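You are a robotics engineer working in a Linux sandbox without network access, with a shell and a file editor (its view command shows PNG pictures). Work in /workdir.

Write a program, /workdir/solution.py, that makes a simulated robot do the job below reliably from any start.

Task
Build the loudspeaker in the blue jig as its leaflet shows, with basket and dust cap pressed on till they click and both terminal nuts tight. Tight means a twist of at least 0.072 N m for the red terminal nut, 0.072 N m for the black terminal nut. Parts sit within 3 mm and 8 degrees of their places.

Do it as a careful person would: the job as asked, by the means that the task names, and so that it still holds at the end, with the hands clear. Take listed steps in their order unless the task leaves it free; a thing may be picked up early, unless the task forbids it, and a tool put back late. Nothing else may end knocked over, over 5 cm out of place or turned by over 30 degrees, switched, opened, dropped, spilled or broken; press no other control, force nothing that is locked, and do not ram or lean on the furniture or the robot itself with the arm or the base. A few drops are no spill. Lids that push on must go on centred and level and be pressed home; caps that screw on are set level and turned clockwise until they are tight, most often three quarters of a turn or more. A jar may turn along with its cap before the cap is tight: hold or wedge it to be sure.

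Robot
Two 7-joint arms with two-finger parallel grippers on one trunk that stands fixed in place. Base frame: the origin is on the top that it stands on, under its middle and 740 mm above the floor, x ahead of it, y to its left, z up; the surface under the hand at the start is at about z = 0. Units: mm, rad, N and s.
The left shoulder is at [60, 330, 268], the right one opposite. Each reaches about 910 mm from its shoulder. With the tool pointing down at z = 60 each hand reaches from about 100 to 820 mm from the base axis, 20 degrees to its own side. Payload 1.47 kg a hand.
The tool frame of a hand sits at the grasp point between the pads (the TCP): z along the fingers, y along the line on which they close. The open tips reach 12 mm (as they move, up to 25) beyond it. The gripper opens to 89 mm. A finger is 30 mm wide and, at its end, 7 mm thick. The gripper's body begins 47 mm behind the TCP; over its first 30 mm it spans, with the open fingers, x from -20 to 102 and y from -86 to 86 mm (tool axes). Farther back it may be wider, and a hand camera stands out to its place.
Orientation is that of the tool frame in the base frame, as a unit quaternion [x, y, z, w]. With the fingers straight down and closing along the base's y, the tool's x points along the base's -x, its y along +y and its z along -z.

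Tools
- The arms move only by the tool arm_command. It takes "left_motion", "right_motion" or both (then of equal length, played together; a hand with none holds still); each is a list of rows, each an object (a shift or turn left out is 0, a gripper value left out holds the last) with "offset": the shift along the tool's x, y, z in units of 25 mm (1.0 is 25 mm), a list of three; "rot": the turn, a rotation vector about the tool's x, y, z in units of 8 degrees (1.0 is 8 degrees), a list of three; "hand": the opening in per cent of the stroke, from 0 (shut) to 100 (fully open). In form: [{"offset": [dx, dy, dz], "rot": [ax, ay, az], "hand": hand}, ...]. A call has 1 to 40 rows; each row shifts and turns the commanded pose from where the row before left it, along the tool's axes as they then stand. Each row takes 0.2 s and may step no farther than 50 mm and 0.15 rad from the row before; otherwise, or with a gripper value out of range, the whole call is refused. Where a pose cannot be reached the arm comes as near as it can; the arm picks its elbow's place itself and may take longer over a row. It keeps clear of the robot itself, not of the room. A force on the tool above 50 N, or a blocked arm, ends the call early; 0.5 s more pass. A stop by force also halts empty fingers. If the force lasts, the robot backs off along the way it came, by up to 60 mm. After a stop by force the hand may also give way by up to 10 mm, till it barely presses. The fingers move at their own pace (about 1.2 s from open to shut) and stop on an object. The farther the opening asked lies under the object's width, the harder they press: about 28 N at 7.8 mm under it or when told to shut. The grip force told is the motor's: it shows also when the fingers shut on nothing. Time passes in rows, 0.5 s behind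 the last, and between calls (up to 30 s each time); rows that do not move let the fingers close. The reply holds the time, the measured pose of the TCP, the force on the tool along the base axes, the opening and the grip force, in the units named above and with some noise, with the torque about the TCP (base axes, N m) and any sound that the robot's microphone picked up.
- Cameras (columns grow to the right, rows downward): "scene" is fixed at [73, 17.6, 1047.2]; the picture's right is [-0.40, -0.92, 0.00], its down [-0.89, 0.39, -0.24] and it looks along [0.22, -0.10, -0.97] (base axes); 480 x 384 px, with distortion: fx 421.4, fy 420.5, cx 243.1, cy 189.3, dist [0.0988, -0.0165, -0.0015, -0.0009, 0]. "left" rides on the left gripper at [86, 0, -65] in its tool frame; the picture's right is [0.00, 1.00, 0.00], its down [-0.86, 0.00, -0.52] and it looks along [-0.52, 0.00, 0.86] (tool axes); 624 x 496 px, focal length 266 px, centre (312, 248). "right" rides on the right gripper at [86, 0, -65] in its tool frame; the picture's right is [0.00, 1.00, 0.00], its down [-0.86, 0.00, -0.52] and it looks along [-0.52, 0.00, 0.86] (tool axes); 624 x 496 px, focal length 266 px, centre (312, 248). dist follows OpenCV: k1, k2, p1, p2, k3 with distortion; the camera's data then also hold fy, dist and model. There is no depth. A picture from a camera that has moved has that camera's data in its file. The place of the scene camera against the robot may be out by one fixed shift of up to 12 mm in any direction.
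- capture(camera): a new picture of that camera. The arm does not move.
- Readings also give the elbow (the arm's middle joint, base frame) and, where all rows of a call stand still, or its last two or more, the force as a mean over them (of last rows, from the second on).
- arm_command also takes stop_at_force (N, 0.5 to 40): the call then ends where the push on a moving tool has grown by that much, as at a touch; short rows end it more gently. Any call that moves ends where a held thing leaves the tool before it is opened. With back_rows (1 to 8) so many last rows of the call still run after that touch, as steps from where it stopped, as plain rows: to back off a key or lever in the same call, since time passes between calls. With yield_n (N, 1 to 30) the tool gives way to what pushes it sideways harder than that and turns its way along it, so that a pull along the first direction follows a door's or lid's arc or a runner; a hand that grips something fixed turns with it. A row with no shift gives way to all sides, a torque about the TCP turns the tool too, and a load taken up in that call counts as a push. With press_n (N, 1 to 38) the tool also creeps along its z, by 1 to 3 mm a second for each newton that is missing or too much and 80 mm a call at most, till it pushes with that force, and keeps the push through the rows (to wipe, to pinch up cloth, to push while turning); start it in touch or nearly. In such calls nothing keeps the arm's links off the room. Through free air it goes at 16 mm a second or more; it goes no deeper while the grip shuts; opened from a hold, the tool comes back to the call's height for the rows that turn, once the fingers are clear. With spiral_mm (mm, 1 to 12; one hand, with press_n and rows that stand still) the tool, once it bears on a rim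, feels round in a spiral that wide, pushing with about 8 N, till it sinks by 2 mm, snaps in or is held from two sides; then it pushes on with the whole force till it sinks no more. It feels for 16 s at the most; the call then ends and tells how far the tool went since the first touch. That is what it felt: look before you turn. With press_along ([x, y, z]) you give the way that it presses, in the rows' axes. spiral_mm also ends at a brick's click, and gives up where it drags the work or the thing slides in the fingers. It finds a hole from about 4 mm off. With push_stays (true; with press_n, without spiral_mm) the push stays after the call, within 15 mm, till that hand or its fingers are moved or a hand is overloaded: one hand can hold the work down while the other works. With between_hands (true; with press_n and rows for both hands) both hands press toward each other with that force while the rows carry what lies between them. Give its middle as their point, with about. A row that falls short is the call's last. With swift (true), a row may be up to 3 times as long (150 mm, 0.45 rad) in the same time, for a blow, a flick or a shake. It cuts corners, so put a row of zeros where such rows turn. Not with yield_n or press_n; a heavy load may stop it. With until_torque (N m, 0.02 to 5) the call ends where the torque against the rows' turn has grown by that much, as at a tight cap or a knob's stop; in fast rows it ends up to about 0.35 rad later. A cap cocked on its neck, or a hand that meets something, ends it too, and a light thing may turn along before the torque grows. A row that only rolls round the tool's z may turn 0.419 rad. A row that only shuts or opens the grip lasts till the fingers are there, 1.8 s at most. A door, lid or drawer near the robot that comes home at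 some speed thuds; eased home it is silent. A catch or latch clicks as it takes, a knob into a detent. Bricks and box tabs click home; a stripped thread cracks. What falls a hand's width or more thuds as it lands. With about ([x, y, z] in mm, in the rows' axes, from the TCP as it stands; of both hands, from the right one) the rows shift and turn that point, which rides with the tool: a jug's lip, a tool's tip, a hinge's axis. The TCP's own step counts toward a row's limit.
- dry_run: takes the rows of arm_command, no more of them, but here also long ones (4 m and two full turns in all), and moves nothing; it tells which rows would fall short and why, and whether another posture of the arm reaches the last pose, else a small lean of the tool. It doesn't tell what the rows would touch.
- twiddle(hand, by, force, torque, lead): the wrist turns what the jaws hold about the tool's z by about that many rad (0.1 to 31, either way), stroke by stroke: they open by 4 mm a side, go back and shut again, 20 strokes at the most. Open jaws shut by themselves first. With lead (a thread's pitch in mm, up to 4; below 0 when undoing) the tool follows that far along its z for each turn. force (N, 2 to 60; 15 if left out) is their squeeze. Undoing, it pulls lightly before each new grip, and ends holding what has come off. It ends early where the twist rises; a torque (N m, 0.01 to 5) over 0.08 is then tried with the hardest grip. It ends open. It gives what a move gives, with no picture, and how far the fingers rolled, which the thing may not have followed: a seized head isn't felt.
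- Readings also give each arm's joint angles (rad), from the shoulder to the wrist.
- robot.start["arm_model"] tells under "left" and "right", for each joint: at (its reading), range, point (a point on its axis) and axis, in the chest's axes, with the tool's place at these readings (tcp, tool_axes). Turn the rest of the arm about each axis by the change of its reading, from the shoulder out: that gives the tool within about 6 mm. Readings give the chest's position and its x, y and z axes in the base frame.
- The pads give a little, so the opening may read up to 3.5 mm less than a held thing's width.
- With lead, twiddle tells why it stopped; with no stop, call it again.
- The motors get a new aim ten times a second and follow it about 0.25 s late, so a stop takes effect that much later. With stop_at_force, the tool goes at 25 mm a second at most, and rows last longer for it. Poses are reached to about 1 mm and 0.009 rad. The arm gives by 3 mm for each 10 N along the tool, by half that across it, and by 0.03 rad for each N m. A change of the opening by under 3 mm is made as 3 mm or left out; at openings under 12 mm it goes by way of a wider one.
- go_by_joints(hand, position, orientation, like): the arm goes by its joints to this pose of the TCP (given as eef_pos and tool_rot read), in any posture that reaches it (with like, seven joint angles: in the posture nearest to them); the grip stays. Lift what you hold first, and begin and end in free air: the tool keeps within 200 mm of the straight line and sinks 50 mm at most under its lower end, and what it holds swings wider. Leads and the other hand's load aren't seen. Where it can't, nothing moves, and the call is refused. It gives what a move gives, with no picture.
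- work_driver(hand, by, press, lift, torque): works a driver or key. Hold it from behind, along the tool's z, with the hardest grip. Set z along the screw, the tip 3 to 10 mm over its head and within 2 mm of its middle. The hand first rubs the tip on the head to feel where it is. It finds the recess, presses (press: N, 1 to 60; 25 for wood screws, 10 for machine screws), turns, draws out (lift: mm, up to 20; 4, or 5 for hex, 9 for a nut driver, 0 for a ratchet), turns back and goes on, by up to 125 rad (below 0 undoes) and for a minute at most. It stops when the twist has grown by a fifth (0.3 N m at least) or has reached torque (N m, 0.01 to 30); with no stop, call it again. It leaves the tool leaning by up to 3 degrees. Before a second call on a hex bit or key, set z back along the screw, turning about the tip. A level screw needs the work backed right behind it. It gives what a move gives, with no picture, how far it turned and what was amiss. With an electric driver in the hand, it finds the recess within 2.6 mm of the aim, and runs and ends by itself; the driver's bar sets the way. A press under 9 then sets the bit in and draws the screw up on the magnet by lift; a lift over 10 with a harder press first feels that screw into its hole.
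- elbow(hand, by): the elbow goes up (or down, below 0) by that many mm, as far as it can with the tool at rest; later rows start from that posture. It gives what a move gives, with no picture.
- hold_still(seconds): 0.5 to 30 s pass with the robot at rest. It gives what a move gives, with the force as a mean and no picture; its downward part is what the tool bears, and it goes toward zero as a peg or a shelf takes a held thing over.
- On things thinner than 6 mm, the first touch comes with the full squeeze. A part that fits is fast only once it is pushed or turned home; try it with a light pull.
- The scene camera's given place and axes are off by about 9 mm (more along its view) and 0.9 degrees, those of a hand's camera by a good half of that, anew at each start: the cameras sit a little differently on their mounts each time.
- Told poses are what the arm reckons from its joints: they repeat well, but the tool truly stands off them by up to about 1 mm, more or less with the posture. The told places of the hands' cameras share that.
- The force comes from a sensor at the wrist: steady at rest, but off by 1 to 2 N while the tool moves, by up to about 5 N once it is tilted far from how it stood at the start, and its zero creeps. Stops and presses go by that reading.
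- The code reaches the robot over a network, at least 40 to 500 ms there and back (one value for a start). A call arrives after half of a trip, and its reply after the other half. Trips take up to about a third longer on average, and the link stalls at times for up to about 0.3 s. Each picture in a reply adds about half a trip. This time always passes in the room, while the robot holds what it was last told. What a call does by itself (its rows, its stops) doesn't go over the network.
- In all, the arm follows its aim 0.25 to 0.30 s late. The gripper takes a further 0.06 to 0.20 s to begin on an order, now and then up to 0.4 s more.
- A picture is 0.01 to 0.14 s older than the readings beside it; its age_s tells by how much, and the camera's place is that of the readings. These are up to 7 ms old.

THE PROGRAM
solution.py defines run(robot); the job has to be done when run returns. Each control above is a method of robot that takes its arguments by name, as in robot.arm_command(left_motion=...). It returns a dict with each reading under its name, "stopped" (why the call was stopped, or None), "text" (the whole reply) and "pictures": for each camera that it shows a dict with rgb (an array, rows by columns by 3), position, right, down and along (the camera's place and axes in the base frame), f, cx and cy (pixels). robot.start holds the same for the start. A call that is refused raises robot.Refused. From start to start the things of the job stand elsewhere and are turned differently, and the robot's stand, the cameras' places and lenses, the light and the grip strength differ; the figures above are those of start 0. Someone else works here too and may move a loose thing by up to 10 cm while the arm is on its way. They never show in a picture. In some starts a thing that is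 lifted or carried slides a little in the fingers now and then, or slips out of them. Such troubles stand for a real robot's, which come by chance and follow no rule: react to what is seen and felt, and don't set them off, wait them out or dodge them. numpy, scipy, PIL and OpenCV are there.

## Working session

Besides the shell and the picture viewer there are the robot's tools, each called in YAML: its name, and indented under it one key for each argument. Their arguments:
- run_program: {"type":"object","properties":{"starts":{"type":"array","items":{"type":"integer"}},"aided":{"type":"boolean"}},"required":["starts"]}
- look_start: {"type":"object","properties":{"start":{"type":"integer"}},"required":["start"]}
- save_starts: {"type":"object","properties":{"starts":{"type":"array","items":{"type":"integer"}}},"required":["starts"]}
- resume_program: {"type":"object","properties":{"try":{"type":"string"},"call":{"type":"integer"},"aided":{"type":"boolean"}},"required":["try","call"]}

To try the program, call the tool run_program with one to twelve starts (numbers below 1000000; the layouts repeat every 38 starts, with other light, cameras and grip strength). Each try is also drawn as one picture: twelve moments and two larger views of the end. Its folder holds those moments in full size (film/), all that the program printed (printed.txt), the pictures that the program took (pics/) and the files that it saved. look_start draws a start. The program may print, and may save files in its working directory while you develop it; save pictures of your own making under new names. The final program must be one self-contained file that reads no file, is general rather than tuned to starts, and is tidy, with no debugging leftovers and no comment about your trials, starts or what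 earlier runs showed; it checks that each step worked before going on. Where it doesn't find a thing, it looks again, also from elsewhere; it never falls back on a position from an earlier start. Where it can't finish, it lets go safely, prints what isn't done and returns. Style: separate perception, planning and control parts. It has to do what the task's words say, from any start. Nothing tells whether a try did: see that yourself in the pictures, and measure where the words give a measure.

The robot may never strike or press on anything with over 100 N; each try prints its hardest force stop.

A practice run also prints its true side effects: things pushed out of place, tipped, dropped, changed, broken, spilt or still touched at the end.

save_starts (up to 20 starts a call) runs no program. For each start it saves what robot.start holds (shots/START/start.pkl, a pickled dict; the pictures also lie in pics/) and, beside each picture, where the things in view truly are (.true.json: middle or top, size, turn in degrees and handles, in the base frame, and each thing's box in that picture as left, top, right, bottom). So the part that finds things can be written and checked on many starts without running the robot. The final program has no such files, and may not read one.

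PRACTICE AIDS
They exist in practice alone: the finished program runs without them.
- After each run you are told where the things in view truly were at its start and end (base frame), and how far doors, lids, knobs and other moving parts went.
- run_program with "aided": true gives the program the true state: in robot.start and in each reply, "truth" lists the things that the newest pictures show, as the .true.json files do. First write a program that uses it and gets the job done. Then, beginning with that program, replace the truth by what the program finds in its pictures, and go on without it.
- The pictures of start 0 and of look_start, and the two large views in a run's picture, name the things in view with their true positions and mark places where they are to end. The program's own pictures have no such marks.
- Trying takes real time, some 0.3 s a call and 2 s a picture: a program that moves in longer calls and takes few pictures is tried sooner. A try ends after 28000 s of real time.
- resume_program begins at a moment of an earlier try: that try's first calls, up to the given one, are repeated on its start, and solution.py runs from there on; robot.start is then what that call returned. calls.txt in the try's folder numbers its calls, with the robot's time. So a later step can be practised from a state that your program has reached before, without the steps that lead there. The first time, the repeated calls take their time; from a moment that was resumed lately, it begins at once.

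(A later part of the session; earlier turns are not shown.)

resume_program:
  try: "042_start104"
  call: 346

```text
start 104: the program ran to its end; ended at 5736 s after 2174 calls; force stops 0; side effects: dr nut red is still touched; picture: runs/044_start104/film.png
truly, at the start (base frame, mm): pole plate middle [221.0, 208.0, 11.0], turned 63.0 degrees; copper ring middle [244.0, 116.0, 3.0], turned 34.0 degrees; ring magnet middle [446.0, 140.0, 6.0], turned 157.0 degrees; top plate middle [163.0, -49.0, 6.0], turned 118.0 degrees; red terminal collar middle [474.0, -164.0, 4.0], turned 64.0 degrees; black terminal collar middle [317.0, 39.0, 4.0], turned 39.0 degrees; yellow spider middle [356.0, -253.0, 4.0], turned -94.0 degrees; speaker cone middle [254.0, -382.0, 24.0], turned -35.0 degrees; gasket segment middle [166.0, -157.0, 5.0], turned -167.0 degrees; gasket segment middle [615.0, -456.0, 5.0], turned 171.0 degrees; gasket segment middle [405.0, -436.0, 5.0], turned -82.0 degrees; gasket segment middle [257.0, -300.0, 5.0], turned 133.0 degrees; speaker basket middle [426.0, -12.0, 29.0], turned -3.0 degrees; red terminal nut middle [249.0, -84.0, 6.0], turned -119.0 degrees; black terminal nut middle [618.0, -374.0, 6.0], turned 99.0 degrees; dust cap middle [250.0, -137.0, 7.0], turned 67.0 degrees
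truly, at the end (base frame, mm): pole plate middle [385.0, -135.0, 17.0], turned -3.0 degrees; copper ring middle [384.0, -135.0, 17.0], turned -16.0 degrees; ring magnet middle [385.0, -135.0, 17.0], turned 154.0 degrees; top plate middle [386.0, -135.0, 26.0], turned 88.0 degrees; red terminal collar middle [307.0, -116.0, 70.0], turned 151.0 degrees; black terminal collar middle [307.0, -152.0, 70.0], turned 0.0 degrees; yellow spider middle [356.0, -253.0, 4.0], turned -94.0 degrees; speaker cone middle [254.0, -382.0, 24.0], turned -35.0 degrees; gasket segment middle [166.0, -157.0, 5.0], turned -167.0 degrees; gasket segment middle [615.0, -456.0, 5.0], turned 171.0 degrees; gasket segment middle [405.0, -436.0, 5.0], turned -82.0 degrees; gasket segment middle [257.0, -300.0, 5.0], turned 133.0 degrees; speaker basket middle [372.0, -135.0, 57.0], turned -90.0 degrees; red terminal nut middle [306.0, -116.0, 82.0], turned 129.0 degrees; black terminal nut middle [618.0, -374.0, 6.0], turned 99.0 degrees; dust cap middle [250.0, -137.0, 7.0], turned 67.0 degrees
0 236 [ 305.7 -116.8  107.9] [-0.8  0.  -0.3] 20.5 None 
100 304 [ 305.9 -118.3  109.3] [-2.9 -2.5  1.4] 20.7 None 
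200 219 [ 306.6 -117.1  110.4] [-3.   1.3 -0.6] 20.7 None 
300 230 [ 306.7 -117.9  111.1] [-1.4  1.4 -0.2] 20.5 None 
400 213 [ 305.7 -117.2  108.1] [-1.2  0.   0.6] 20.7 None 
missed 434
end 434
cpu 10
```

```bash
cd /workdir; ./pr 042_start100 | tail -32 | head -14; ./lg 042_start100 118 175 200
```

```text
REFUSED go_by_joints it found no way there; nothing moved
REFUSED go_by_joints it found no way there; nothing moved
REFUSED go_by_joints it found no way there; nothing moved
REFUSED go_by_joints it found no way there; nothing moved
REFUSED go_by_joints it found no way there; nothing moved
REFUSED go_by_joints it found no way there; nothing moved
Trouble: there is no clear way for the arm.
--- ring magnet 527.8 302
REFUSED go_by_joints it found no way there; nothing moved
REFUSED go_by_joints it found no way there; nothing moved
REFUSED go_by_joints it found no way there; nothing moved
REFUSED go_by_joints it found no way there; nothing moved
REFUSED go_by_joints it found no way there; nothing moved
REFUSED go_by_joints it found no way there; nothing moved
120 gj {'position': [170.49,139.68,109.14],} -> 221.8 [170.7,139.6,109.0] [-0.3,-0.1,-0.6] [0.01,-0.05,-0.01] 70.8 0.0 []
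#   locate ring magnet [ 0.2 -0.2 -0.   0.   0.   0. ] [171.3 138.9   0. ] 0.98
123 ac {(3,{[-0.0,-0.004,1.132],}),'stop_at_force': 5.0} -> 227.3 [170.7,139.4,23.9] [-0.1,-0.2,-0.3] [0.03,-0.02,-0.01] 70.8 0.0 []
124 ac {(1,{'hand': 0.0})} -> 229.2 [170.9,139.2,24.3] [-0.4,0.0,-0.1] [-0.01,-0.07,0.0] 0.0 22.8 []
#   down ring magnet lean 0 58 0.0 True [ 0.3 -0.2  0.1 -0.  -0.  -0.2]
# Trouble: the fingers do not hold the ring magnet.
125 ac {(6,{[0.001,0.002,-0.568],})} -> 231.1 [170.6,139.1,110.0] [-0.3,-0.1,-0.7] [0.01,-0.04,0.0] 0.0 22.8 []
126 ac {(1,{[0.0,0.0,-0.121],})} -> 232.2 [170.4,139.0,112.8] [0.0,-0.1,-0.5] [0.02,-0.01,-0.01] 0.0 22.4 []
127 ac {(1,{'hand': 100.0})} -> 234.4 [170.4,139.1,112.9] [-0.3,-0.1,-0.6] [0.02,-0.04,0.0] 88.7 0.1 []
128 gj {'position': [167.27,129.13,190.11],} -> 235.9 [167.1,129.2,190.3] [-0.2,-0.4,-0.1] [0.06,-0.03,-0.01] 88.7 0.1 []
131 gj {'position': [252.59,129.27,190.19],} -> 242.6 [252.3,129.7,189.9] [-0.3,0.1,-0.3] [-0.04,-0.04,-0.01] 88.7 0.2 []
#   found ring magnet [ 79. 166.   0.] 0 0.98
#   --- ring magnet 243.6 133
134 ac {(1,{'hand': 79.865})} -> 246.0 [252.2,129.6,189.9] [-0.4,-0.1,-0.2] [-0.01,-0.06,-0.02] 70.8 0.2 []
135 gj {'position': [165.78,32.54,131.42],} -> 250.9 [165.8,33.1,131.4] [-0.2,0.3,-0.5] [-0.04,-0.03,-0.01] 70.8 0.1 []
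REFUSED gj {'position': [87.17,157.68,96.42],} it found no way there; nothing moved
#   REFUSED gj it found no way there; nothing moved
136 gj {'position': [165.78,32.54,131.42],} -> 252.0 [165.8,33.1,131.4] [-0.2,0.2,-0.3] [-0.03,-0.03,-0.01] 70.8 0.1 []
REFUSED gj {'position': [87.17,157.68,96.42],} it found no way there; nothing moved
#   REFUSED gj it found no way there; nothing moved
137 ac {(1,{[-0.866,0.5,0.0],})} -> 253.2 [191.1,32.8,131.3] [-0.3,-0.1,-0.2] [0.0,-0.05,0.0] 70.8 0.0 []
138 gj {'position': [165.78,32.54,131.42],} -> 254.2 [165.7,32.5,131.1] [-0.2,0.0,-0.4] [0.0,-0.02,-0.02] 70.8 0.0 []
REFUSED gj {'position': [87.17,157.68,96.42],} it found no way there; nothing moved
#   REFUSED gj it found no way there; nothing moved
REFUSED gj {'position': [90.57,163.35,96.42],} it found no way there; nothing moved
#   REFUSED gj it found no way there; nothing moved
139 gj {'position': [168.16,36.51,131.42],} -> 256.2 [167.6,36.6,131.8] [-0.2,-0.2,-0.2] [0.03,-0.04,0.0] 70.8 0.0 []
REFUSED gj {'position': [90.57,163.35,96.42],} it found no way there; nothing moved
#   REFUSED gj it found no way there; nothing moved
140 ac {(1,{[-1.0,-0.0,0.0],})} -> 257.3 [193.2,36.2,131.6] [-0.2,-0.1,-0.4] [0.01,-0.02,-0.01] 70.8 0.0 []
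141 gj {'position': [168.16,36.51,131.42],} -> 258.4 [168.0,36.2,131.6] [-0.2,0.2,-0.5] [-0.02,-0.03,-0.01] 70.8 0.0 []
REFUSED gj {'position': [90.57,163.35,96.42],} it found no way there; nothing moved
#   REFUSED gj it found no way there; nothing moved
REFUSED gj {'position': [90.68,169.96,96.42],} it found no way there; nothing moved
#   REFUSED gj it found no way there; nothing moved
142 gj {'position': [168.24,41.13,131.42],} -> 260.5 [168.5,41.1,131.9] [-0.1,-0.2,-0.3] [0.03,-0.02,-0.02] 70.8 0.2 []
REFUSED gj {'position': [90.68,169.96,96.42],} it found no way there; nothing moved
#   REFUSED gj it found no way there; nothing moved
143 ac {(2,{[-0.183,-0.683,-0.0],})} -> 261.8 [193.0,15.8,131.5] [-0.4,0.2,-0.2] [-0.04,-0.07,-0.01] 70.8 0.0 []
144 gj {'position': [168.24,41.13,131.42],} -> 262.9 [167.9,41.3,131.5] [0.0,0.0,-0.2] [-0.01,0.01,-0.02] 70.8 0.1 []
REFUSED gj {'position': [90.68,169.96,96.42],} it found no way there; nothing moved
#   REFUSED gj it found no way there; nothing moved
145 gj {'position': [153.14,32.74,131.42],} -> 267.1 [153.4,32.8,131.2] [-0.2,0.0,-0.2] [-0.02,-0.02,0.01] 70.8 0.0 []
REFUSED gj {'position': [69.11,157.97,96.42],} it found no way there; nothing moved
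#   REFUSED gj it found no way there; nothing moved
146 gj {'position': [153.14,32.74,131.42],} -> 268.3 [153.5,32.9,131.2] [-0.3,0.3,-0.3] [-0.06,-0.04,0.0] 70.8 0.0 []
REFUSED gj {'position': [69.11,157.97,96.42],} it found no way there; nothing moved
#   REFUSED gj it found no way there; nothing moved
147 ac {(1,{[0.5,0.866,0.0],})} -> 269.4 [178.8,32.4,131.1] [-0.3,0.0,-0.3] [-0.01,-0.06,-0.01] 70.8 0.0 []
148 gj {'position': [153.14,32.74,131.42],} -> 270.5 [153.0,32.7,131.3] [-0.2,-0.1,0.0] [0.01,-0.04,-0.01] 70.8 0.0 []
REFUSED gj {'position': [69.11,157.97,96.42],} it found no way there; nothing moved
#   REFUSED gj it found no way there; nothing moved
REFUSED gj {'position': [72.35,166.45,132.52],} it found no way there; nothing moved
#   REFUSED gj it found no way there; nothing moved
REFUSED gj {'position': [72.35,166.45,167.52],} it found no way there; nothing moved
#   REFUSED gj it found no way there; nothing moved
149 ac {(1,{[0.5,0.866,0.0],})} -> 272.1 [178.5,32.7,131.1] [-0.5,0.2,-0.2] [-0.05,-0.08,0.0] 70.8 0.1 []
REFUSED gj {'position': [72.35,166.45,132.52],} it found no way there; nothing moved
#   REFUSED gj it found no way there; nothing moved
REFUSED gj {'position': [73.35,163.54,132.52],} it found no way there; nothing moved
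#   REFUSED gj it found no way there; nothing moved
REFUSED gj {'position': [73.35,163.54,167.52],} it found no way there; nothing moved
#   REFUSED gj it found no way there; nothing moved
150 ac {(1,{[0.5,0.866,0.0],})} -> 273.8 [203.8,32.2,131.1] [-0.2,-0.1,-0.2] [0.0,-0.04,-0.02] 70.8 0.1 []
REFUSED gj {'position': [73.35,163.54,132.52],} it found no way there; nothing moved
#   REFUSED gj it found no way there; nothing moved
REFUSED gj {'position': [78.28,166.85,109.24],} it found no way there; nothing moved
#   REFUSED gj it found no way there; nothing moved
151 gj {'position': [159.56,38.96,144.24],} -> 277.1 [159.2,39.0,144.1] [0.1,0.2,-0.2] [-0.03,0.02,-0.01] 70.8 0.1 []
REFUSED gj {'position': [78.28,166.85,109.24],} it found no way there; nothing moved
#   REFUSED gj it found no way there; nothing moved
152 ac {(1,{[0.866,-0.5,0.0],})} -> 278.2 [185.0,39.3,144.5] [-0.5,0.2,-0.3] [-0.03,-0.1,0.0] 70.8 0.0 []
153 gj {'position': [159.56,38.96,144.24],} -> 279.3 [159.9,39.0,144.2] [0.1,0.2,0.0] [-0.04,0.02,-0.01] 70.8 0.1 []
REFUSED gj {'position': [78.28,166.85,109.24],} it found no way there; nothing moved
#   REFUSED gj it found no way there; nothing moved
# Trouble: there is no clear way for the arm.
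154 ac {(1,{[0.0,0.0,0.0],})} -> 280.4 [159.9,39.1,144.3] [0.0,0.1,-0.1] [-0.02,0.0,0.0] 70.8 0.0 []
155 ac {(1,{[0.0,0.0,0.0],})} -> 281.3 [159.9,39.1,144.3] [0.0,0.0,-0.2] [-0.01,0.01,-0.01] 70.8 0.1 []
#   --- ring magnet 281.3 155
156 ac {(1,{'hand': 79.865})} -> 283.1 [159.9,39.1,144.3] [0.0,0.3,-0.4] [-0.05,0.0,-0.01] 70.8 0.0 []
REFUSED gj {'position': [69.11,157.97,96.42],} it found no way there; nothing moved
#   REFUSED gj it found no way there; nothing moved
REFUSED gj {'position': [69.11,157.97,131.42],} it found no way there; nothing moved
#   REFUSED gj it found no way there; nothing moved
157 ac {(1,{[0.866,-0.5,0.0],})} -> 284.6 [184.8,39.3,144.3] [-0.4,0.1,-0.2] [-0.02,-0.08,-0.02] 70.8 0.1 []
REFUSED gj {'position': [69.11,157.97,96.42],} it found no way there; nothing moved
#   REFUSED gj it found no way there; nothing moved
REFUSED gj {'position': [87.17,157.68,96.42],} it found no way there; nothing moved
#   REFUSED gj it found no way there; nothing moved
REFUSED gj {'position': [87.17,157.68,131.42],} it found no way there; nothing moved
#   REFUSED gj it found no way there; nothing moved
158 ac {(2,{[0.683,0.183,0.0],})} -> 286.4 [209.4,13.7,144.1] [-0.3,0.2,0.0] [-0.04,-0.06,-0.01] 70.8 0.1 []
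REFUSED gj {'position': [87.17,157.68,96.42],} it found no way there; nothing moved
#   REFUSED gj it found no way there; nothing moved
REFUSED gj {'position': [90.57,163.35,96.42],} it found no way there; nothing moved
#   REFUSED gj it found no way there; nothing moved
REFUSED gj {'position': [90.57,163.35,131.42],} it found no way there; nothing moved
#   REFUSED gj it found no way there; nothing moved
159 ac {(1,{[0.866,-0.5,0.0],})} -> 288.1 [234.8,14.2,143.8] [-0.5,0.0,-0.2] [-0.01,-0.08,-0.02] 70.8 0.0 []
REFUSED gj {'position': [90.57,163.35,96.42],} it found no way there; nothing moved
#   REFUSED gj it found no way there; nothing moved
REFUSED gj {'position': [77.88,172.79,132.52],} it found no way there; nothing moved
#   REFUSED gj it found no way there; nothing moved
160 gj {'position': [234.99,14.63,178.88],} -> 289.8 [234.9,14.7,178.5] [-0.1,0.0,-0.5] [0.0,-0.02,-0.01] 70.8 0.1 []
REFUSED gj {'position': [77.88,172.79,132.52],} it found no way there; nothing moved
#   REFUSED gj it found no way there; nothing moved
161 ac {(1,{[0.865,-0.502,-0.001],})} -> 290.9 [260.3,14.8,179.0] [-0.4,-0.1,-0.1] [0.0,-0.06,0.0] 70.8 0.0 []
162 gj {'position': [259.21,16.1,214.14],} -> 292.1 [259.3,15.9,213.8] [0.0,0.3,-0.2] [-0.07,-0.01,-0.01] 70.8 0.0 []
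REFUSED gj {'position': [77.88,172.79,132.52],} it found no way there; nothing moved
#   REFUSED gj it found no way there; nothing moved
REFUSED gj {'position': [65.89,163.75,96.42],} it found no way there; nothing moved
#   REFUSED gj it found no way there; nothing moved
REFUSED gj {'position': [65.89,163.75,131.42],} it found no way there; nothing moved
#   REFUSED gj it found no way there; nothing moved
163 ac {(1,{[0.867,-0.499,-0.0],})} -> 293.7 [284.3,16.4,214.2] [-0.2,-0.1,-0.8] [0.02,-0.05,-0.01] 70.8 0.1 []
REFUSED gj {'position': [65.89,163.75,96.42],} it found no way there; nothing moved
#   REFUSED gj it found no way there; nothing moved
164 gj {'position': [155.41,38.68,167.52],} -> 298.3 [155.0,38.3,167.6] [0.2,0.2,-0.3] [-0.03,0.02,0.0] 70.8 0.2 []
REFUSED gj {'position': [72.35,166.45,132.52],} it found no way there; nothing moved
#   REFUSED gj it found no way there; nothing moved
165 gj {'position': [155.41,38.68,167.52],} -> 299.5 [155.2,38.4,167.6] [0.0,0.2,-0.3] [-0.03,0.0,0.0] 70.8 0.1 []
REFUSED gj {'position': [72.35,166.45,132.52],} it found no way there; nothing moved
#   REFUSED gj it found no way there; nothing moved
166 ac {(1,{[-0.866,0.5,0.0],})} -> 300.8 [180.6,38.3,167.6] [-0.7,0.2,-0.3] [-0.05,-0.11,0.0] 70.8 0.0 []
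167 gj {'position': [155.41,38.68,167.52],} -> 301.9 [155.0,39.1,167.7] [0.0,0.1,-0.3] [-0.01,0.0,0.0] 70.8 0.1 []
REFUSED gj {'position': [72.35,166.45,132.52],} it found no way there; nothing moved
#   REFUSED gj it found no way there; nothing moved
REFUSED gj {'position': [78.28,166.85,109.24],} it found no way there; nothing moved
#   REFUSED gj it found no way there; nothing moved
REFUSED gj {'position': [78.28,166.85,144.24],} it found no way there; nothing moved
#   REFUSED gj it found no way there; nothing moved
168 ac {(1,{[-0.866,0.5,0.0],})} -> 303.5 [180.1,39.0,167.4] [-0.2,0.1,-0.2] [-0.01,-0.04,0.0] 70.8 0.0 []
REFUSED gj {'position': [78.28,166.85,109.24],} it found no way there; nothing moved
#   REFUSED gj it found no way there; nothing moved
# Trouble: there is no clear way for the arm.
169 ac {(2,{[0.433,-0.25,-0.0],})} -> 304.9 [154.9,38.6,167.7] [0.0,-0.1,-0.1] [-0.01,-0.01,-0.01] 70.8 0.0 []
170 ac {(1,{[0.0,0.0,0.0],})} -> 305.9 [155.2,38.7,167.8] [-0.2,-0.2,-0.3] [0.01,-0.03,-0.01] 70.8 0.0 []
#   --- ring magnet 305.9 170
171 ac {(1,{'hand': 79.865})} -> 307.5 [155.2,38.7,167.8] [0.0,0.2,-0.3] [-0.05,-0.01,0.0] 70.8 0.1 []
REFUSED gj {'position': [69.11,157.97,96.42],} it found no way there; nothing moved
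#   REFUSED gj it found no way there; nothing moved
REFUSED gj {'position': [69.11,157.97,131.42],} it found no way there; nothing moved
#   REFUSED gj it found no way there; nothing moved
172 ac {(1,{[-0.866,0.5,0.0],})} -> 309.2 [180.3,38.6,167.6] [-0.5,0.1,-0.3] [-0.03,-0.09,-0.02] 70.8 0.0 []
REFUSED gj {'position': [69.11,157.97,96.42],} it found no way there; nothing moved
#   REFUSED gj it found no way there; nothing moved
REFUSED gj {'position': [65.89,163.75,96.42],} it found no way there; nothing moved
#   REFUSED gj it found no way there; nothing moved
REFUSED gj {'position': [65.89,163.75,131.42],} it found no way there; nothing moved
#   REFUSED gj it found no way there; nothing moved
173 ac {(1,{[-0.866,0.5,0.0],})} -> 310.9 [205.4,38.0,167.5] [-0.3,-0.3,-0.4] [0.03,-0.05,-0.01] 70.8 0.1 []
REFUSED gj {'position': [65.89,163.75,96.42],} it found no way there; nothing moved
#   REFUSED gj it found no way there; nothing moved
REFUSED gj {'position': [66.0,170.36,96.42],} it found no way there; nothing moved
#   REFUSED gj it found no way there; nothing moved
174 gj {'position': [150.96,41.42,131.42],} -> 315.4 [151.2,40.9,131.1] [-0.2,0.1,-0.3] [-0.01,-0.02,0.0] 70.8 0.0 []
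REFUSED gj {'position': [66.0,170.36,96.42],} it found no way there; nothing moved
#   REFUSED gj it found no way there; nothing moved
175 ac {(2,{[0.5,0.5,0.0],})} -> 316.7 [176.2,16.2,131.4] [-0.3,0.4,-0.3] [-0.08,-0.06,-0.01] 70.8 0.1 []
```

```bash
cd /workdir; tail -4 runs/044_start104/log.txt | cut -c1-260; cat src/f_*.py
```

```text
2173 arm_command {'right_motion': (1, {'offset': [0.033, 0.01, -0.091], 'rot': [0.0, 0.0, 0.0]})} -> 5734.6 [307.0, -117.3, 111.5] [0.2, 0.2, 0.8] [-0.03, 0.0, 0.01] 25.5 0.0 [-0.541, -0.859, 1.241, 2.635, 0.932, 1.103, 0.688] ["right joints allow a turn about
2174 arm_command {'right_motion': (1, {'hand': 0.0})} -> 5736.3 [307.0, -116.9, 112.2] [0.2, 0.3, 1.3] [-0.04, 0.03, 0.0] 0.0 22.8 [-0.541, -0.859, 1.239, 2.634, 0.93, 1.105, 0.689] ["right joints allow a turn about the tool's z of: [2.443, -4.363]", 'stopped 
# missed 434
# end 434
# ======================================================================================
# Planning: postures and routes that keep clear
# ======================================================================================

SAFE_HEIGHT = 88.0
JOINT_COSTS = np.array([1, 2, 1, 1, 1, 1, 0.25])


class Chain:
    """The kinematics of one arm. A posture is a row of seven joint angles."""

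    # Balls that cover the right arm, with all joints at zero: link, x, y, z from the shoulder, radius.
    BALLS = np.array([(0, 0, 0, 0, 55), (1, 0, 75, 0, 58), (1, 0, 80, 55, 52), (1, 0, 65, 115, 52),
                      (1, 0, 5, 160, 55), (2, 10, 0, 230, 52), (2, 52, 15, 293, 60), (3, 52, -68, 293, 62),
                      (3, 25, -85, 345, 48), (3, -5, -75, 400, 50), (3, -25, -10, 440, 55), (4, -25, 0, 510, 48),
                      (4, -25, -50, 570, 48), (4, -25, -50, 635, 52), (5, -25, 0, 635, 52),
                      (5, -101, 0, 640, 54), (5, -101, 0, 700, 44)], float)
    # Balls for the room that the robot keeps between its foot (link -1) or shoulder and its wrist or hand.
    GUARDS = np.array([(-1, 17, 0, -203, 65), (-1, -26, 0, -203, 64), (0, 2, 5, -129, 63), (0, 13, -3, -75, 51),
                       (0, 10, -14, 4, 55), (1, -3, 49, 9, 67), (1, -2, 75, 30, 63), (1, 1, 64, 116, 54),
                       (4, -19, -3, 509, 60), (4, -25, -34, 570, 41), (4, -24, -47, 634, 52), (5, -28, 1, 651, 54),
                       (5, -101, 0, 640, 54), (6, -99, -7, 748, 45), (6, -102, -9, 790, 49), (6, -102, 19, 786, 40),
                       (6, -193, 0, 800, 24), (6, -68, 1, 781, 33)], float)

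    def __init__(self, start, side):
        model, chest = start['arm_model'][side], np.array(start['chest position'])
        self.axes, self.points = unit(np.array(model['axis'])), model['point'] + chest
        self.read_at = np.array(model['at'])
        self.low, self.high = np.array(model['range']).T + [[0.03], [-0.03]]
        self.twists = np.zeros((7, 4, 4))
        self.twists[:, :3, :3] = np.cross(np.eye(3), self.axes[:, None])
        self.twists[:, :3, 3] = np.cross(self.points, self.axes)
        self.tool = shift(*model['tcp'] + chest)
        self.tool[:3, :3] = Rotation.from_matrix(np.transpose(model['tool_axes'])).as_matrix()
        self.shoulder = self.points[0]
        self.from_zero = np.linalg.inv(self.links(np.zeros((1, 7)))[0]) @ shift(*self.shoulder)

    def links(self, postures):
        """For each posture, how each link has moved from where the arm's model was read."""
        angles = (postures - self.read_at)[..., None, None]
        links = np.eye(4) + np.sin(angles) * self.twists + (1 - np.cos(angles)) * (self.twists @ self.twists)
        for joint in range(1, 7):
            links[:, joint] = links[:, joint - 1] @ links[:, joint]
        return links

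    def tools(self, postures):
        return self.links(postures)[:, 6] @ self.tool

    def balls(self, postures, table):
        """For each posture, where the balls of a table are. Those of link 7 are given in the tool frame."""
        links, foot = self.links(postures), np.tile(shift(*self.shoulder), (len(postures), 1, 1, 1))
        links = np.hstack([links @ self.from_zero, links[:, 6:] @ self.tool, foot])[:, table[:, 0].astype(int)]
        return np.einsum('nbij,bj->nbi', links[..., :3, :3], table[:, 1:4]) + links[..., :3, 3]

    def self_clearance(self, postures, fingers=()):
        """For each posture, how much nearer to itself the arm would go, with some balls for its fingers."""
        table = np.vstack([self.GUARDS, *fingers])
        balls, radii, outer = self.balls(postures, table), table[:, 4], table[:, 0] > 1
        gaps = length(balls[:, outer, None] - balls[:, None, ~outer]) - radii[~outer]
        return (gaps.min(2) - radii[outer]).min(1)

    def cramped(self, postures):
        """For each posture, whether a joint is near the end of its range."""
        return np.minimum(postures - self.low, self.high - postures).min(1) < 0.13

    def postures(self, poses, swivel=0.0):
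        """The posture for each pose of the tool, with the elbow leaning left by an angle; and which are reached."""
        x, y = (poses[:, :2, 3] - 250 * poses[:, :2, 2] - self.shoulder[:2]).T
        postures = np.tile([0.0, 0.0, 0.0, 2.0, 0.0, 1.0, 0.0], (len(poses), 1))
        postures[:, 0] = np.arctan2(y, x) * self.axes[0, 2]
        rolled = np.swapaxes(self.tools(postures), 1, 2)[:, :3, :3] @ poses[:, :3, :3]
        postures[:, 6] = np.arctan2(rolled[:, 1, 0], rolled[:, 0, 0]) * self.axes[0, 2]
        return self.follow(postures, poses, [0] * 8 + [swivel] * 18, 0.3)

    def follow(self, postures, poses, swivels=(None,) * 18, stride=0.12):
        """Leads postures to poses of the tool, stride by stride. Gives the postures and which poses are reached.

        Where no swivel is asked of the elbow, the joints turn as little as they can, as they do on a straight move.
        """
        for swivel in swivels:
            links = self.links(postures)
            tools, turns = links[:, 6] @ self.tool, links[..., :3, :3]
            axes, points = (np.einsum('njab,jb->nja', turns, vectors) for vectors in (self.axes, self.points))
            errors = np.c_[(poses - tools)[:, :3, 3] / 300,
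                           Rotation.from_matrix(poses[:, :3, :3] @ np.swapaxes(tools[:, :3, :3], 1, 2)).as_rotvec()]
            slopes = np.dstack([np.cross(axes, tools[:, None, :3, 3] - points - links[..., :3, 3]) / 300, axes])
            if swivel is not None:
                errors = np.c_[errors, -np.sin(np.radians(swivel)) - axes[:, 3, 2]]
                slopes = np.dstack([slopes, np.cross(axes, axes[:, 3:4])[..., 2] * (np.arange(7) < 3)])
            steps = np.linalg.solve(slopes @ np.swapaxes(slopes, 1, 2) + 1e-3 * np.eye(7), slopes @ errors[..., None])
            postures = postures + steps[..., 0] / np.maximum(np.abs(steps).max(1) / stride, 1)
        postures = np.radians(wrap(np.degrees(postures)))
        return postures, (np.abs(errors) < 3e-3).all(1) & ((postures > self.low) & (postures < self.high)).all(1)


class Hand:
    """The room that the hand takes up at some opening, with what it holds (a thing in the tool frame)."""

    def __init__(self, opening, load=None):
        self.opening, self.boxes = opening, hand_boxes(opening)
        self.bulk = np.vstack([box.skin(100.0) for box in self.boxes[4:]])
        self.skin = np.vstack([box.skin(16.0) for box in self.boxes])
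        self.guards = [(7, 0, side * (opening / 2 + out), tip_reach(opening) - back, radius)
                       for out, back, radius in ((0, 14, 25), (14, 47, 18), (38, 71, 21)) for side in (1, -1)]
        if load:
            self.boxes.append(Box('', *load.shape.bounds, load.pose))
            self.skin = np.vstack([self.skin, load.skin()[::9]])

    def lowest(self, pose):
        return carry(pose, self.skin)[:, 2].min()

    def cuts(self, pose, thing):
        """Whether the hand, at a pose, takes up some of the room of a thing."""
        skin = carry(inverse(pose), thing.skin())
        return min(box.distance(skin).min() for box in self.boxes) < -1


class Planner:
    """Tells how clear of the scene the arm is, and finds its routes."""

    SWIVELS = (0, 15, 30, 45, 60, -20)
    LINK_MARGIN = 10.0
    TRAVEL_MARGIN = 18.0
    LONGEST_SWING = 0.9
    DRAWN_IN = (-0.4, 0, 2.75, 0, 0.9), (-1.1, 0, 2.6, 0, 1.65), (-0.9, 0, 1.6, 0, 2.4), (-0.3, 0, 0.6, 0, 0.6)

    def __init__(self, chain, scene):
        self.chain, self.scene = chain, scene

    def link_clearance(self, postures, margin=LINK_MARGIN):
        """For each posture, by how much the arm's links keep their distance from the room and from each other."""
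        balls, radii = self.chain.balls(postures, Chain.BALLS), Chain.BALLS[:, 4] + margin
        gaps = [(block.distance(balls) - radii).min(1) for block in self.scene.furniture()]
        return np.min([*gaps, self.chain.self_clearance(postures)], 0)

    def postures(self, paths, tight=False):
        """For each short path of the tool: its postures, with the elbow as upright as is safe; and if it has any.

        In a tight place the links give up most of their margin.
        """
        paths = np.asarray(paths)
        chosen, gaps = np.zeros(paths.shape[:2] + (7,)), np.zeros(len(paths))
        for swivel in self.SWIVELS:
            open_ = np.flatnonzero(gaps < 20)
            if len(open_):
                stages = [self.chain.postures(paths[open_, 0], swivel)]
                for poses in np.swapaxes(paths[open_, 1:], 0, 1):
                    stages.append(self.chain.follow(stages[-1][0], poses))
                gap = np.min([self.link_clearance(postures, 1.0 if tight else self.LINK_MARGIN) * reached
                              for postures, reached in stages], 0)
                better = gap > 1.1 * gaps[open_]
                chosen[open_[better]] = np.stack([postures for postures, _ in stages], 1)[better]
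                gaps[open_[better]] = gap[better]
        return chosen, gaps > 0

    def room_clearance(self, postures, hand):
        """For each posture, the hand's distance to the room and to the robot itself."""
        tools = self.chain.tools(postures)
        skin, bulk = (points @ np.swapaxes(tools[:, :3, :3], 1, 2) + tools[:, None, :3, 3]
                      for points in (hand.skin, hand.bulk))
        gaps = [bulk[..., 2], *(block.distance(skin) for block in [*self.scene.furniture(), RIGHT_FOOT, RIGHT_COLUMN])]
        return np.min([self.chain.self_clearance(postures, hand.guards), *(gap.min(1) for gap in gaps)], 0)

    def thing_clearance(self, tools, hand, ignored=()):
        """The least distance of the hand, in any of some poses, to the things on the table."""
        least = 100.0
        for thing in self.scene.things():
            for tool in tools if thing not in ignored else ():
                back, size = inverse(tool), np.hypot(thing.shape.radius, thing.shape.height / 2)
                middle = carry(back, thing.middle)
                if length(middle) < size + 200:
                    boxes = [box for box in hand.boxes if box.distance(middle) - size < min(least, 25)]
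                    skin = carry(back @ thing.pose, thing.shape.skin) if boxes else None
                    least = min([least] + [box.distance(skin).min() for box in boxes])
        return least

    def clearance(self, postures, hand, ignored=()):
        return min(self.room_clearance(postures, hand).min(),
                   self.thing_clearance(self.chain.tools(postures), hand, ignored))

    def route(self, start, goal, hand, barred=None):
        """The postures to pass on a clear way from one posture to another, not starting with a barred one; or None."""
        stops = [start, goal]
        for detours in self.detours(start, goal):
            stops += [stop for stop in detours if self.clearance(stop[None], hand) > 0]
            route = self.route_among(np.array(stops), hand, barred)
            if route:
                return route
        return None

    def detours(self, start, goal):
        """Yields lists of postures to go by: none, some above either end, and some in which the arm can turn round."""
        yield []
        ends = self.chain.tools(np.array([start, goal]))
        inward = (self.chain.shoulder + [290, 70, 0] - ends[:, :3, 3]) * [1, 1, 0]
        postures, found = self.postures([[shift(*share * way + rise * UP) @ end] for end, way in zip(ends, inward)
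                                         for share, rise in grid((0, 0.3, 1), (35, 90, 170))])
        yield postures[found, 0]
        yield [np.r_[slew, bends, roll] for bends in (start[1:6], goal[1:6], *self.DRAWN_IN)
               for slew, roll in grid((start[0], goal[0], 0), (start[6], goal[6]))]

    def route_among(self, stops, hand, barred):
        """The shortest clear route from the first of some postures to the second, by way of any others; or None."""
        margins = np.full(len(stops), self.TRAVEL_MARGIN)
        margins[:2] = np.minimum(margins[:2], [self.clearance(stops[[end]], hand) - 1.5 for end in (0, 1)])
        slack = min(self.link_clearance(stops[:2]).min() - 3, -2)
        places = self.chain.tools(stops)[:, :3, 3]
        costs = length(places[:, None] - places) + 60 * length(stops[:, None] - stops) + 80
        if barred is not None:
            costs[0] *= [length(self.swings(stops[0], stop)[0] - barred) > 0.05 for stop in stops]
        passed = set()
        while True:
            before, path = dijkstra(costs, indices=0, return_predecessors=True)[1], [1]
            if before[1] < 0:
                return None
            while path[0] != 0:
                path.insert(0, before[path[0]])
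            legs = list(zip(path, path[1:]))
            for a, b in [leg for leg in legs if leg not in passed]:
                swept = np.linspace(stops[a], stops[b], int(costs[a, b] / 14))
                if self.link_clearance(swept).min() < slack or self.clearance(swept, hand) < margins[[a, b]].min():
                    costs[a, b] = 0
                    break
                passed.add((a, b))
            else:
                return [posture for a, b in legs for posture in self.swings(stops[a], stops[b])]

    def sidestep(self, posture, hand):
        """A short straight shift that gives the arm the most room."""
        shifts = np.array([shift(*step) for step in grid((0, 25, -25), (0, 25, -25), (0, 25))])
        ends, reached = self.chain.follow(np.tile(posture, (len(shifts), 1)), shifts @ self.chain.tools(posture[None]))
        gaps = np.minimum(self.link_clearance(ends), [3 * self.clearance(end[None], hand) for end in ends])
        return shifts[np.where(reached, gaps, -np.inf).argmax()]

    def swings(self, start, end):
        return np.linspace(start, end, int(np.abs(end - start)[:6].max() / self.LONGEST_SWING) + 2)[1:]


def survey_poses(planner, camera, area, views, count, start):
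    """Poses from which the camera adds most to what some views show of an area, in a handy order."""
    scene, (low, high) = planner.scene, area
    spots = grid(spaced(low[0], high[0], 25), spaced(low[1], high[1], 25), [5])
    places = grid(spaced(max(low[0] - 90, 40), high[0] + 60, 90), spaced(low[1] - 60, high[1] - 40, 90), [190, 300])
    poses = np.array([tool_pose(place, yaw) for place in places for yaw in range(15, 360, 60)])
    postures, found = planner.postures(poses[:, None])
    found[found] = planner.room_clearance(postures[found, 0], Hand(FULL_OPENING)) > 25
    poses, postures = poses[found], postures[found, 0]
    if not found.any():
        return

    def rays_from(sight):
        """The lines of sight to the spots, and how well each spot is seen."""
        nearness = np.clip(2.6 - length(spots - sight.eye) / 240, 0, 1)
        return unit(spots - sight.eye), scene.in_sight(sight, spots) * nearness

    rays, quality = map(np.array, zip(*[rays_from(Sight(pose, camera, FULL_OPENING)) for pose in poses]))
    wanted, sights, chosen = np.ones(len(spots)), list(views), []
    for _ in range(count):
        for known_rays, known in map(rays_from, sights):
            wanted *= 1 - 0.7 * known
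            quality *= 1 - known * np.clip(0.95 - length(rays - known_rays) / 0.5, 0, 1)
        chosen.append((quality @ wanted).argmax())
        sights = [Sight(poses[chosen[-1]], camera, FULL_OPENING)]
    while chosen:
        nearest = chosen.pop(length((postures[chosen] - start) * JOINT_COSTS).argmin())
        start = postures[nearest]
        yield poses[nearest]


def aimed_at(camera, point, yaw, pitch, distance):
    """The pose of the tool at which the camera has a point before it, at some distance."""
    pose = tool_pose((0, 0, 0), yaw, pitch)
    return shift(*point - carry(pose @ camera.mount, distance * unit(np.array([0, -0.1, 1])))) @ pose


def low_viewpoints(planner, camera, thing, hand):
    """Poses all round a thing from which the camera sees under what stands on it."""
    poses = np.array([aimed_at(camera, thing.place, yaw, 25, 280) for yaw in range(0, 360, 45)])
    postures, found = planner.postures(poses[:, None])
    return [pose for pose, posture in zip(poses[found], postures[found]) if planner.clearance(posture, hand) > 15]


def viewpoints(planner, camera, thing, hand, eyes, start):
    """Yields poses for a close look at a thing, from another side than some eyes have."""
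    sides = grid(range(0, 360, 30), (0, -20, 20), (175, 215, 290))
    poses = np.array([aimed_at(camera, thing.middle, *side) for side in sides])
    postures, found = planner.postures(poses[:, None])
    lines = (poses @ camera.mount)[:, :3, 3] - thing.middle
    costs = length(lines) / 60 + length((postures[:, 0] - start) * JOINT_COSTS) + 4 * length(poses[:, :2, 2])
    costs += 3 * planner.chain.cramped(postures[:, 0])
    for eye in eyes:
        costs += 12 * np.maximum(0.7 - length(unit(lines) - unit(eye - thing.middle)), 0)
    points, others = thing.skin()[::len(thing.shape.skin) // 16], planner.scene.around(thing)
    for index in [index for index in np.argsort(costs) if found[index]]:
        sight = Sight(poses[index], camera, hand.opening)
        if (hand.lowest(poses[index]) > SAFE_HEIGHT - 10 and planner.scene.in_sight(sight, points).mean() > 0.7
                and (thing not in planner.scene.loose or unhidden(sight, points, others).mean() > 0.6)
                and planner.clearance(postures[index], hand) > 12):
            yield poses[index]
```

```bash
cd /workdir; grep '^REFUSED' runs/042_start100/log.txt | sed -E "s/.*'position': //; s/it found.*//" | sort | uniq -c | sort -rn | head -8; cat dev/off.py | head -70
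```

```text
     15 [65.89, 163.75, 96.42], 'like': [1.56, 0.26, 0.0, 2.13, 0.0, 0.76, 1.03]} 
     14 [75.18, 179.25, 96.42], 'like': [1.54, 0.3, 0.0, 2.06, 0.0, 0.78, 2.59]} 
     14 [69.11, 157.97, 96.42], 'like': [1.55, 0.24, 0.0, 2.15, 0.0, 0.75, 0.5]} 
     12 [80.9, 172.19, 132.52], 'like': [1.53, 0.22, 0.0, 2.06, 0.0, 0.86, 1.0]} 
     12 [77.88, 172.79, 132.52], 'like': [1.53, 0.22, 0.0, 2.06, 0.0, 0.87, 0.49]} 
     12 [72.35, 166.45, 132.52], 'like': [1.54, 0.2, 0.0, 2.08, 0.0, 0.86, -1.07]} 
     12 [66.0, 170.36, 96.42], 'like': [1.56, 0.27, 0.0, 2.1, 0.0, 0.77, 1.56]} 
     11 [87.17, 157.68, 96.42], 'like': [1.51, 0.24, 0.0, 2.15, 0.0, 0.75, -1.1]} 
import glob,pickle,json,time,sys,os
exec(''.join(open(f).read() for f in sorted(glob.glob('/workdir/src/*.py'))))
np.set_printoptions(precision=2,suppress=True,linewidth=170)
def draw(view,thing,others=(),size=300,pad=10,label=''):
    o=Outline.of(thing,view,others);uv=view.project(carry(thing.pose,o.points));al=view.project(thing.skin())
    lo=np.clip(al.min(0)-pad,0,[600,470]).astype(int);hi=np.clip(al.max(0)+pad,lo+16,[624,496]).astype(int)
    z=min(size/(hi-lo));im=cv2.resize(view.rgb[lo[1]:hi[1],lo[0]:hi[0],::-1],None,fx=z,fy=z,interpolation=cv2.INTER_CUBIC)
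    im=(255*(im/255.)**.75).astype(np.uint8)
    for q,w in zip(uv,o.weights): cv2.circle(im,tuple(((q-lo+.5)*z).astype(int)),1 if w==1 and size>250 else 0,(0,255,0) if w==1 else (255,0,255),-1)
    im=im[::-1,::-1].copy();cv2.putText(im,label,(2,12),0,.42,(0,255,255),1);return im
def tile(ims,n,name='/workdir/v/a.jpg'):
    h=max(i.shape[0] for i in ims);w=max(i.shape[1] for i in ims)
    o=np.zeros((h*((len(ims)+n-1)//n),w*n,3),np.uint8)
    for k,i in enumerate(ims): o[k//n*h:k//n*h+i.shape[0],k%n*w:k%n*w+i.shape[1]]=i
    cv2.imwrite(name,o,[1,90])
NAMES={'pole plate':POLE_PLATE,'copper ring':COPPER_RING,'ring magnet':MAGNET,'top plate':TOP_PLATE,'speaker basket':BASKET,'red terminal collar':COLLARS['red'],'black terminal collar':COLLARS['black'],'red terminal nut':NUTS['red'],'black terminal nut':NUTS['black'],'yellow spider':SPIDER,'speaker cone':CONE,'dust cap':DUST_CAP,'gasket segment':GASKET,'cone stand':CONE_STAND,'loudspeaker leaflet':LEAFLET}
def true_thing(t):
    sh=NAMES.get(t['name'])
    if sh is None: return None
    x,y,z=t['centre'];P=flat(x,y,t['foot_top_z'][0] if not t['tilt'] else 0,t['yaw']+90)
    P=P@shift({BASKET:13,GASKET:6,LEAFLET:-96.5}.get(sh,0));th=Thing(sh,P);th.tilt=t['tilt'];return th
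def truth_of(k):
    T={}
    for c in ('scene','right','left'):
        for t in json.load(open(f'/workdir/shots/{k%38}/pics/000_{c}.true.json'))['things']: T[(t['name'],tuple(t['centre']))]=t
    return list(T.values())
def load(d):
    S=pickle.load(open(d+'/shots.pkl','rb'));cam=Camera(S[0]);V=[View(s,cam,s['w'],None) for s in S];T={}
    for s,v in zip(S,V):
        v.tag=s['tag']
        for t in s.get('truth') or []: T[(t['name'],tuple(t['centre']))]=t
    for t in truth_of(int(d.split('start')[-1])): T[(t['name'],tuple(t['centre']))]=t
    return V,cam,list(T.values())
DS=sorted(glob.glob('/workdir/runs/011_*'))+['/workdir/runs/010_start3','/workdir/runs/010_start25']
def loadc(d):
    V,cam,T=load(d);sc=Scene();cam.mount,jp=pickle.load(open('/workdir/dev/cal.pkl','rb'))[d];sc.jig=Thing(JIG,jp);sc.wall=jp[1,3]-360
    th=[x for x in map(true_thing,T) if x];return V,cam,th,sc
SH={s.name:s for s in STOCK+[JIG,LEAFLET]}
class Rec:
    def __init__(s,d):
        s.d=d=sorted(glob.glob(f'/workdir/runs/{d}'))[-1];s.__dict__.update(pickle.load(open(d+'/rec.pkl','rb')));s.last=s.states[max(s.states)]
        s.cam=Camera(s.shots[0]);s.cam.mount=s.last['mount'];s.cam.table_hue=s.last['hue'];s.c={};s.k=int(d.split('start')[-1].split('_')[0])
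    def v(s,i):
        if i not in s.c: p=s.shots[i];s.c[i]=View(dict(p,rgb=cv2.imdecode(p['rgb'],1)),s.cam,p['w'],None);s.c[i].index=i
        return s.c[i]
    def V(s,r): return [s.v(i) for i in r]
    def scene(s,n=None):
        st=s.states[n] if n is not None else s.last;T=lambda t:t and Thing(SH[t[0]],t[1]);c=Scene()
        c.wall,c.jig,c.leaflet,c.loose,c.built=st['wall'],T(st['jig']),T(st['leaflet']),[T(t) for t in st['loose']],{k:T(t) for k,t in zip(STEPS,st['built']) if t};return c
    def planner(s,n=None): return Planner(Chain(pickle.load(open(f'/workdir/shots/{s.k%38}/start.pkl','rb')),'right'),s.scene(n))
    def show(s,sel=lambda tag,name:True,n=6,size=300,pad=14):
        tile([draw(s.v(i),Thing(SH[name],pose),[Thing(SH[a],b) for a,b in o],size,pad,f'{i} {tag} {name}') for tag,name,pose,vs,m,o in s.notes if sel(tag,name) for i in vs],n)
    def pics(s,r,n=4,f=.6):
        ims=[cv2.resize(s.v(i).rgb[::-1,::-1,::-1],None,fx=f,fy=f,interpolation=cv2.INTER_AREA) for i in r]
        for i,im in zip(r,ims): cv2.putText(im,str(i),(2,14),0,.5,(0,255,255),1)
        tile(ims,n)
def layout(k):
    T=truth_of(k);th=[x for x in map(true_thing,T) if x];sc=Scene()
    L=[t for t in T if t['name']=='loudspeaker leaflet']
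    if not L: return None,None
    x,y,_=L[0]['centre'];sc.jig=Thing(JIG,flat(x-254,y));sc.wall=y-360
    sc.leaflet=[t for t in th if t.shape is LEAFLET][0];sc.loose=[t for t in th if t.shape is not LEAFLET]
    return sc,Planner(Chain(pickle.load(open(f'/workdir/shots/{k%38}/start.pkl','rb')),'right'),sc)
def NOTE(*a): pass
JIGS=pickle.load(open('/workdir/dev/jigs.pkl','rb'))
def layout(k):
    T=truth_of(k);th=[x for x in map(true_thing,T) if x];sc=Scene();x,y=np.ravel(JIGS[k])[:2]
    sc.jig=Thing(JIG,flat(x,y));sc.wall=y-360
    L=[t for t in th if t.shape is LEAFLET];sc.leaflet=L[0] if L else Thing(LEAFLET,shift(x+157,y));sc.loose=[t for t in th if t.shape is not LEAFLET]
    return sc,Planner(Chain(pickle.load(open(f'/workdir/shots/{k%38}/start.pkl','rb')),'right'),sc)
```

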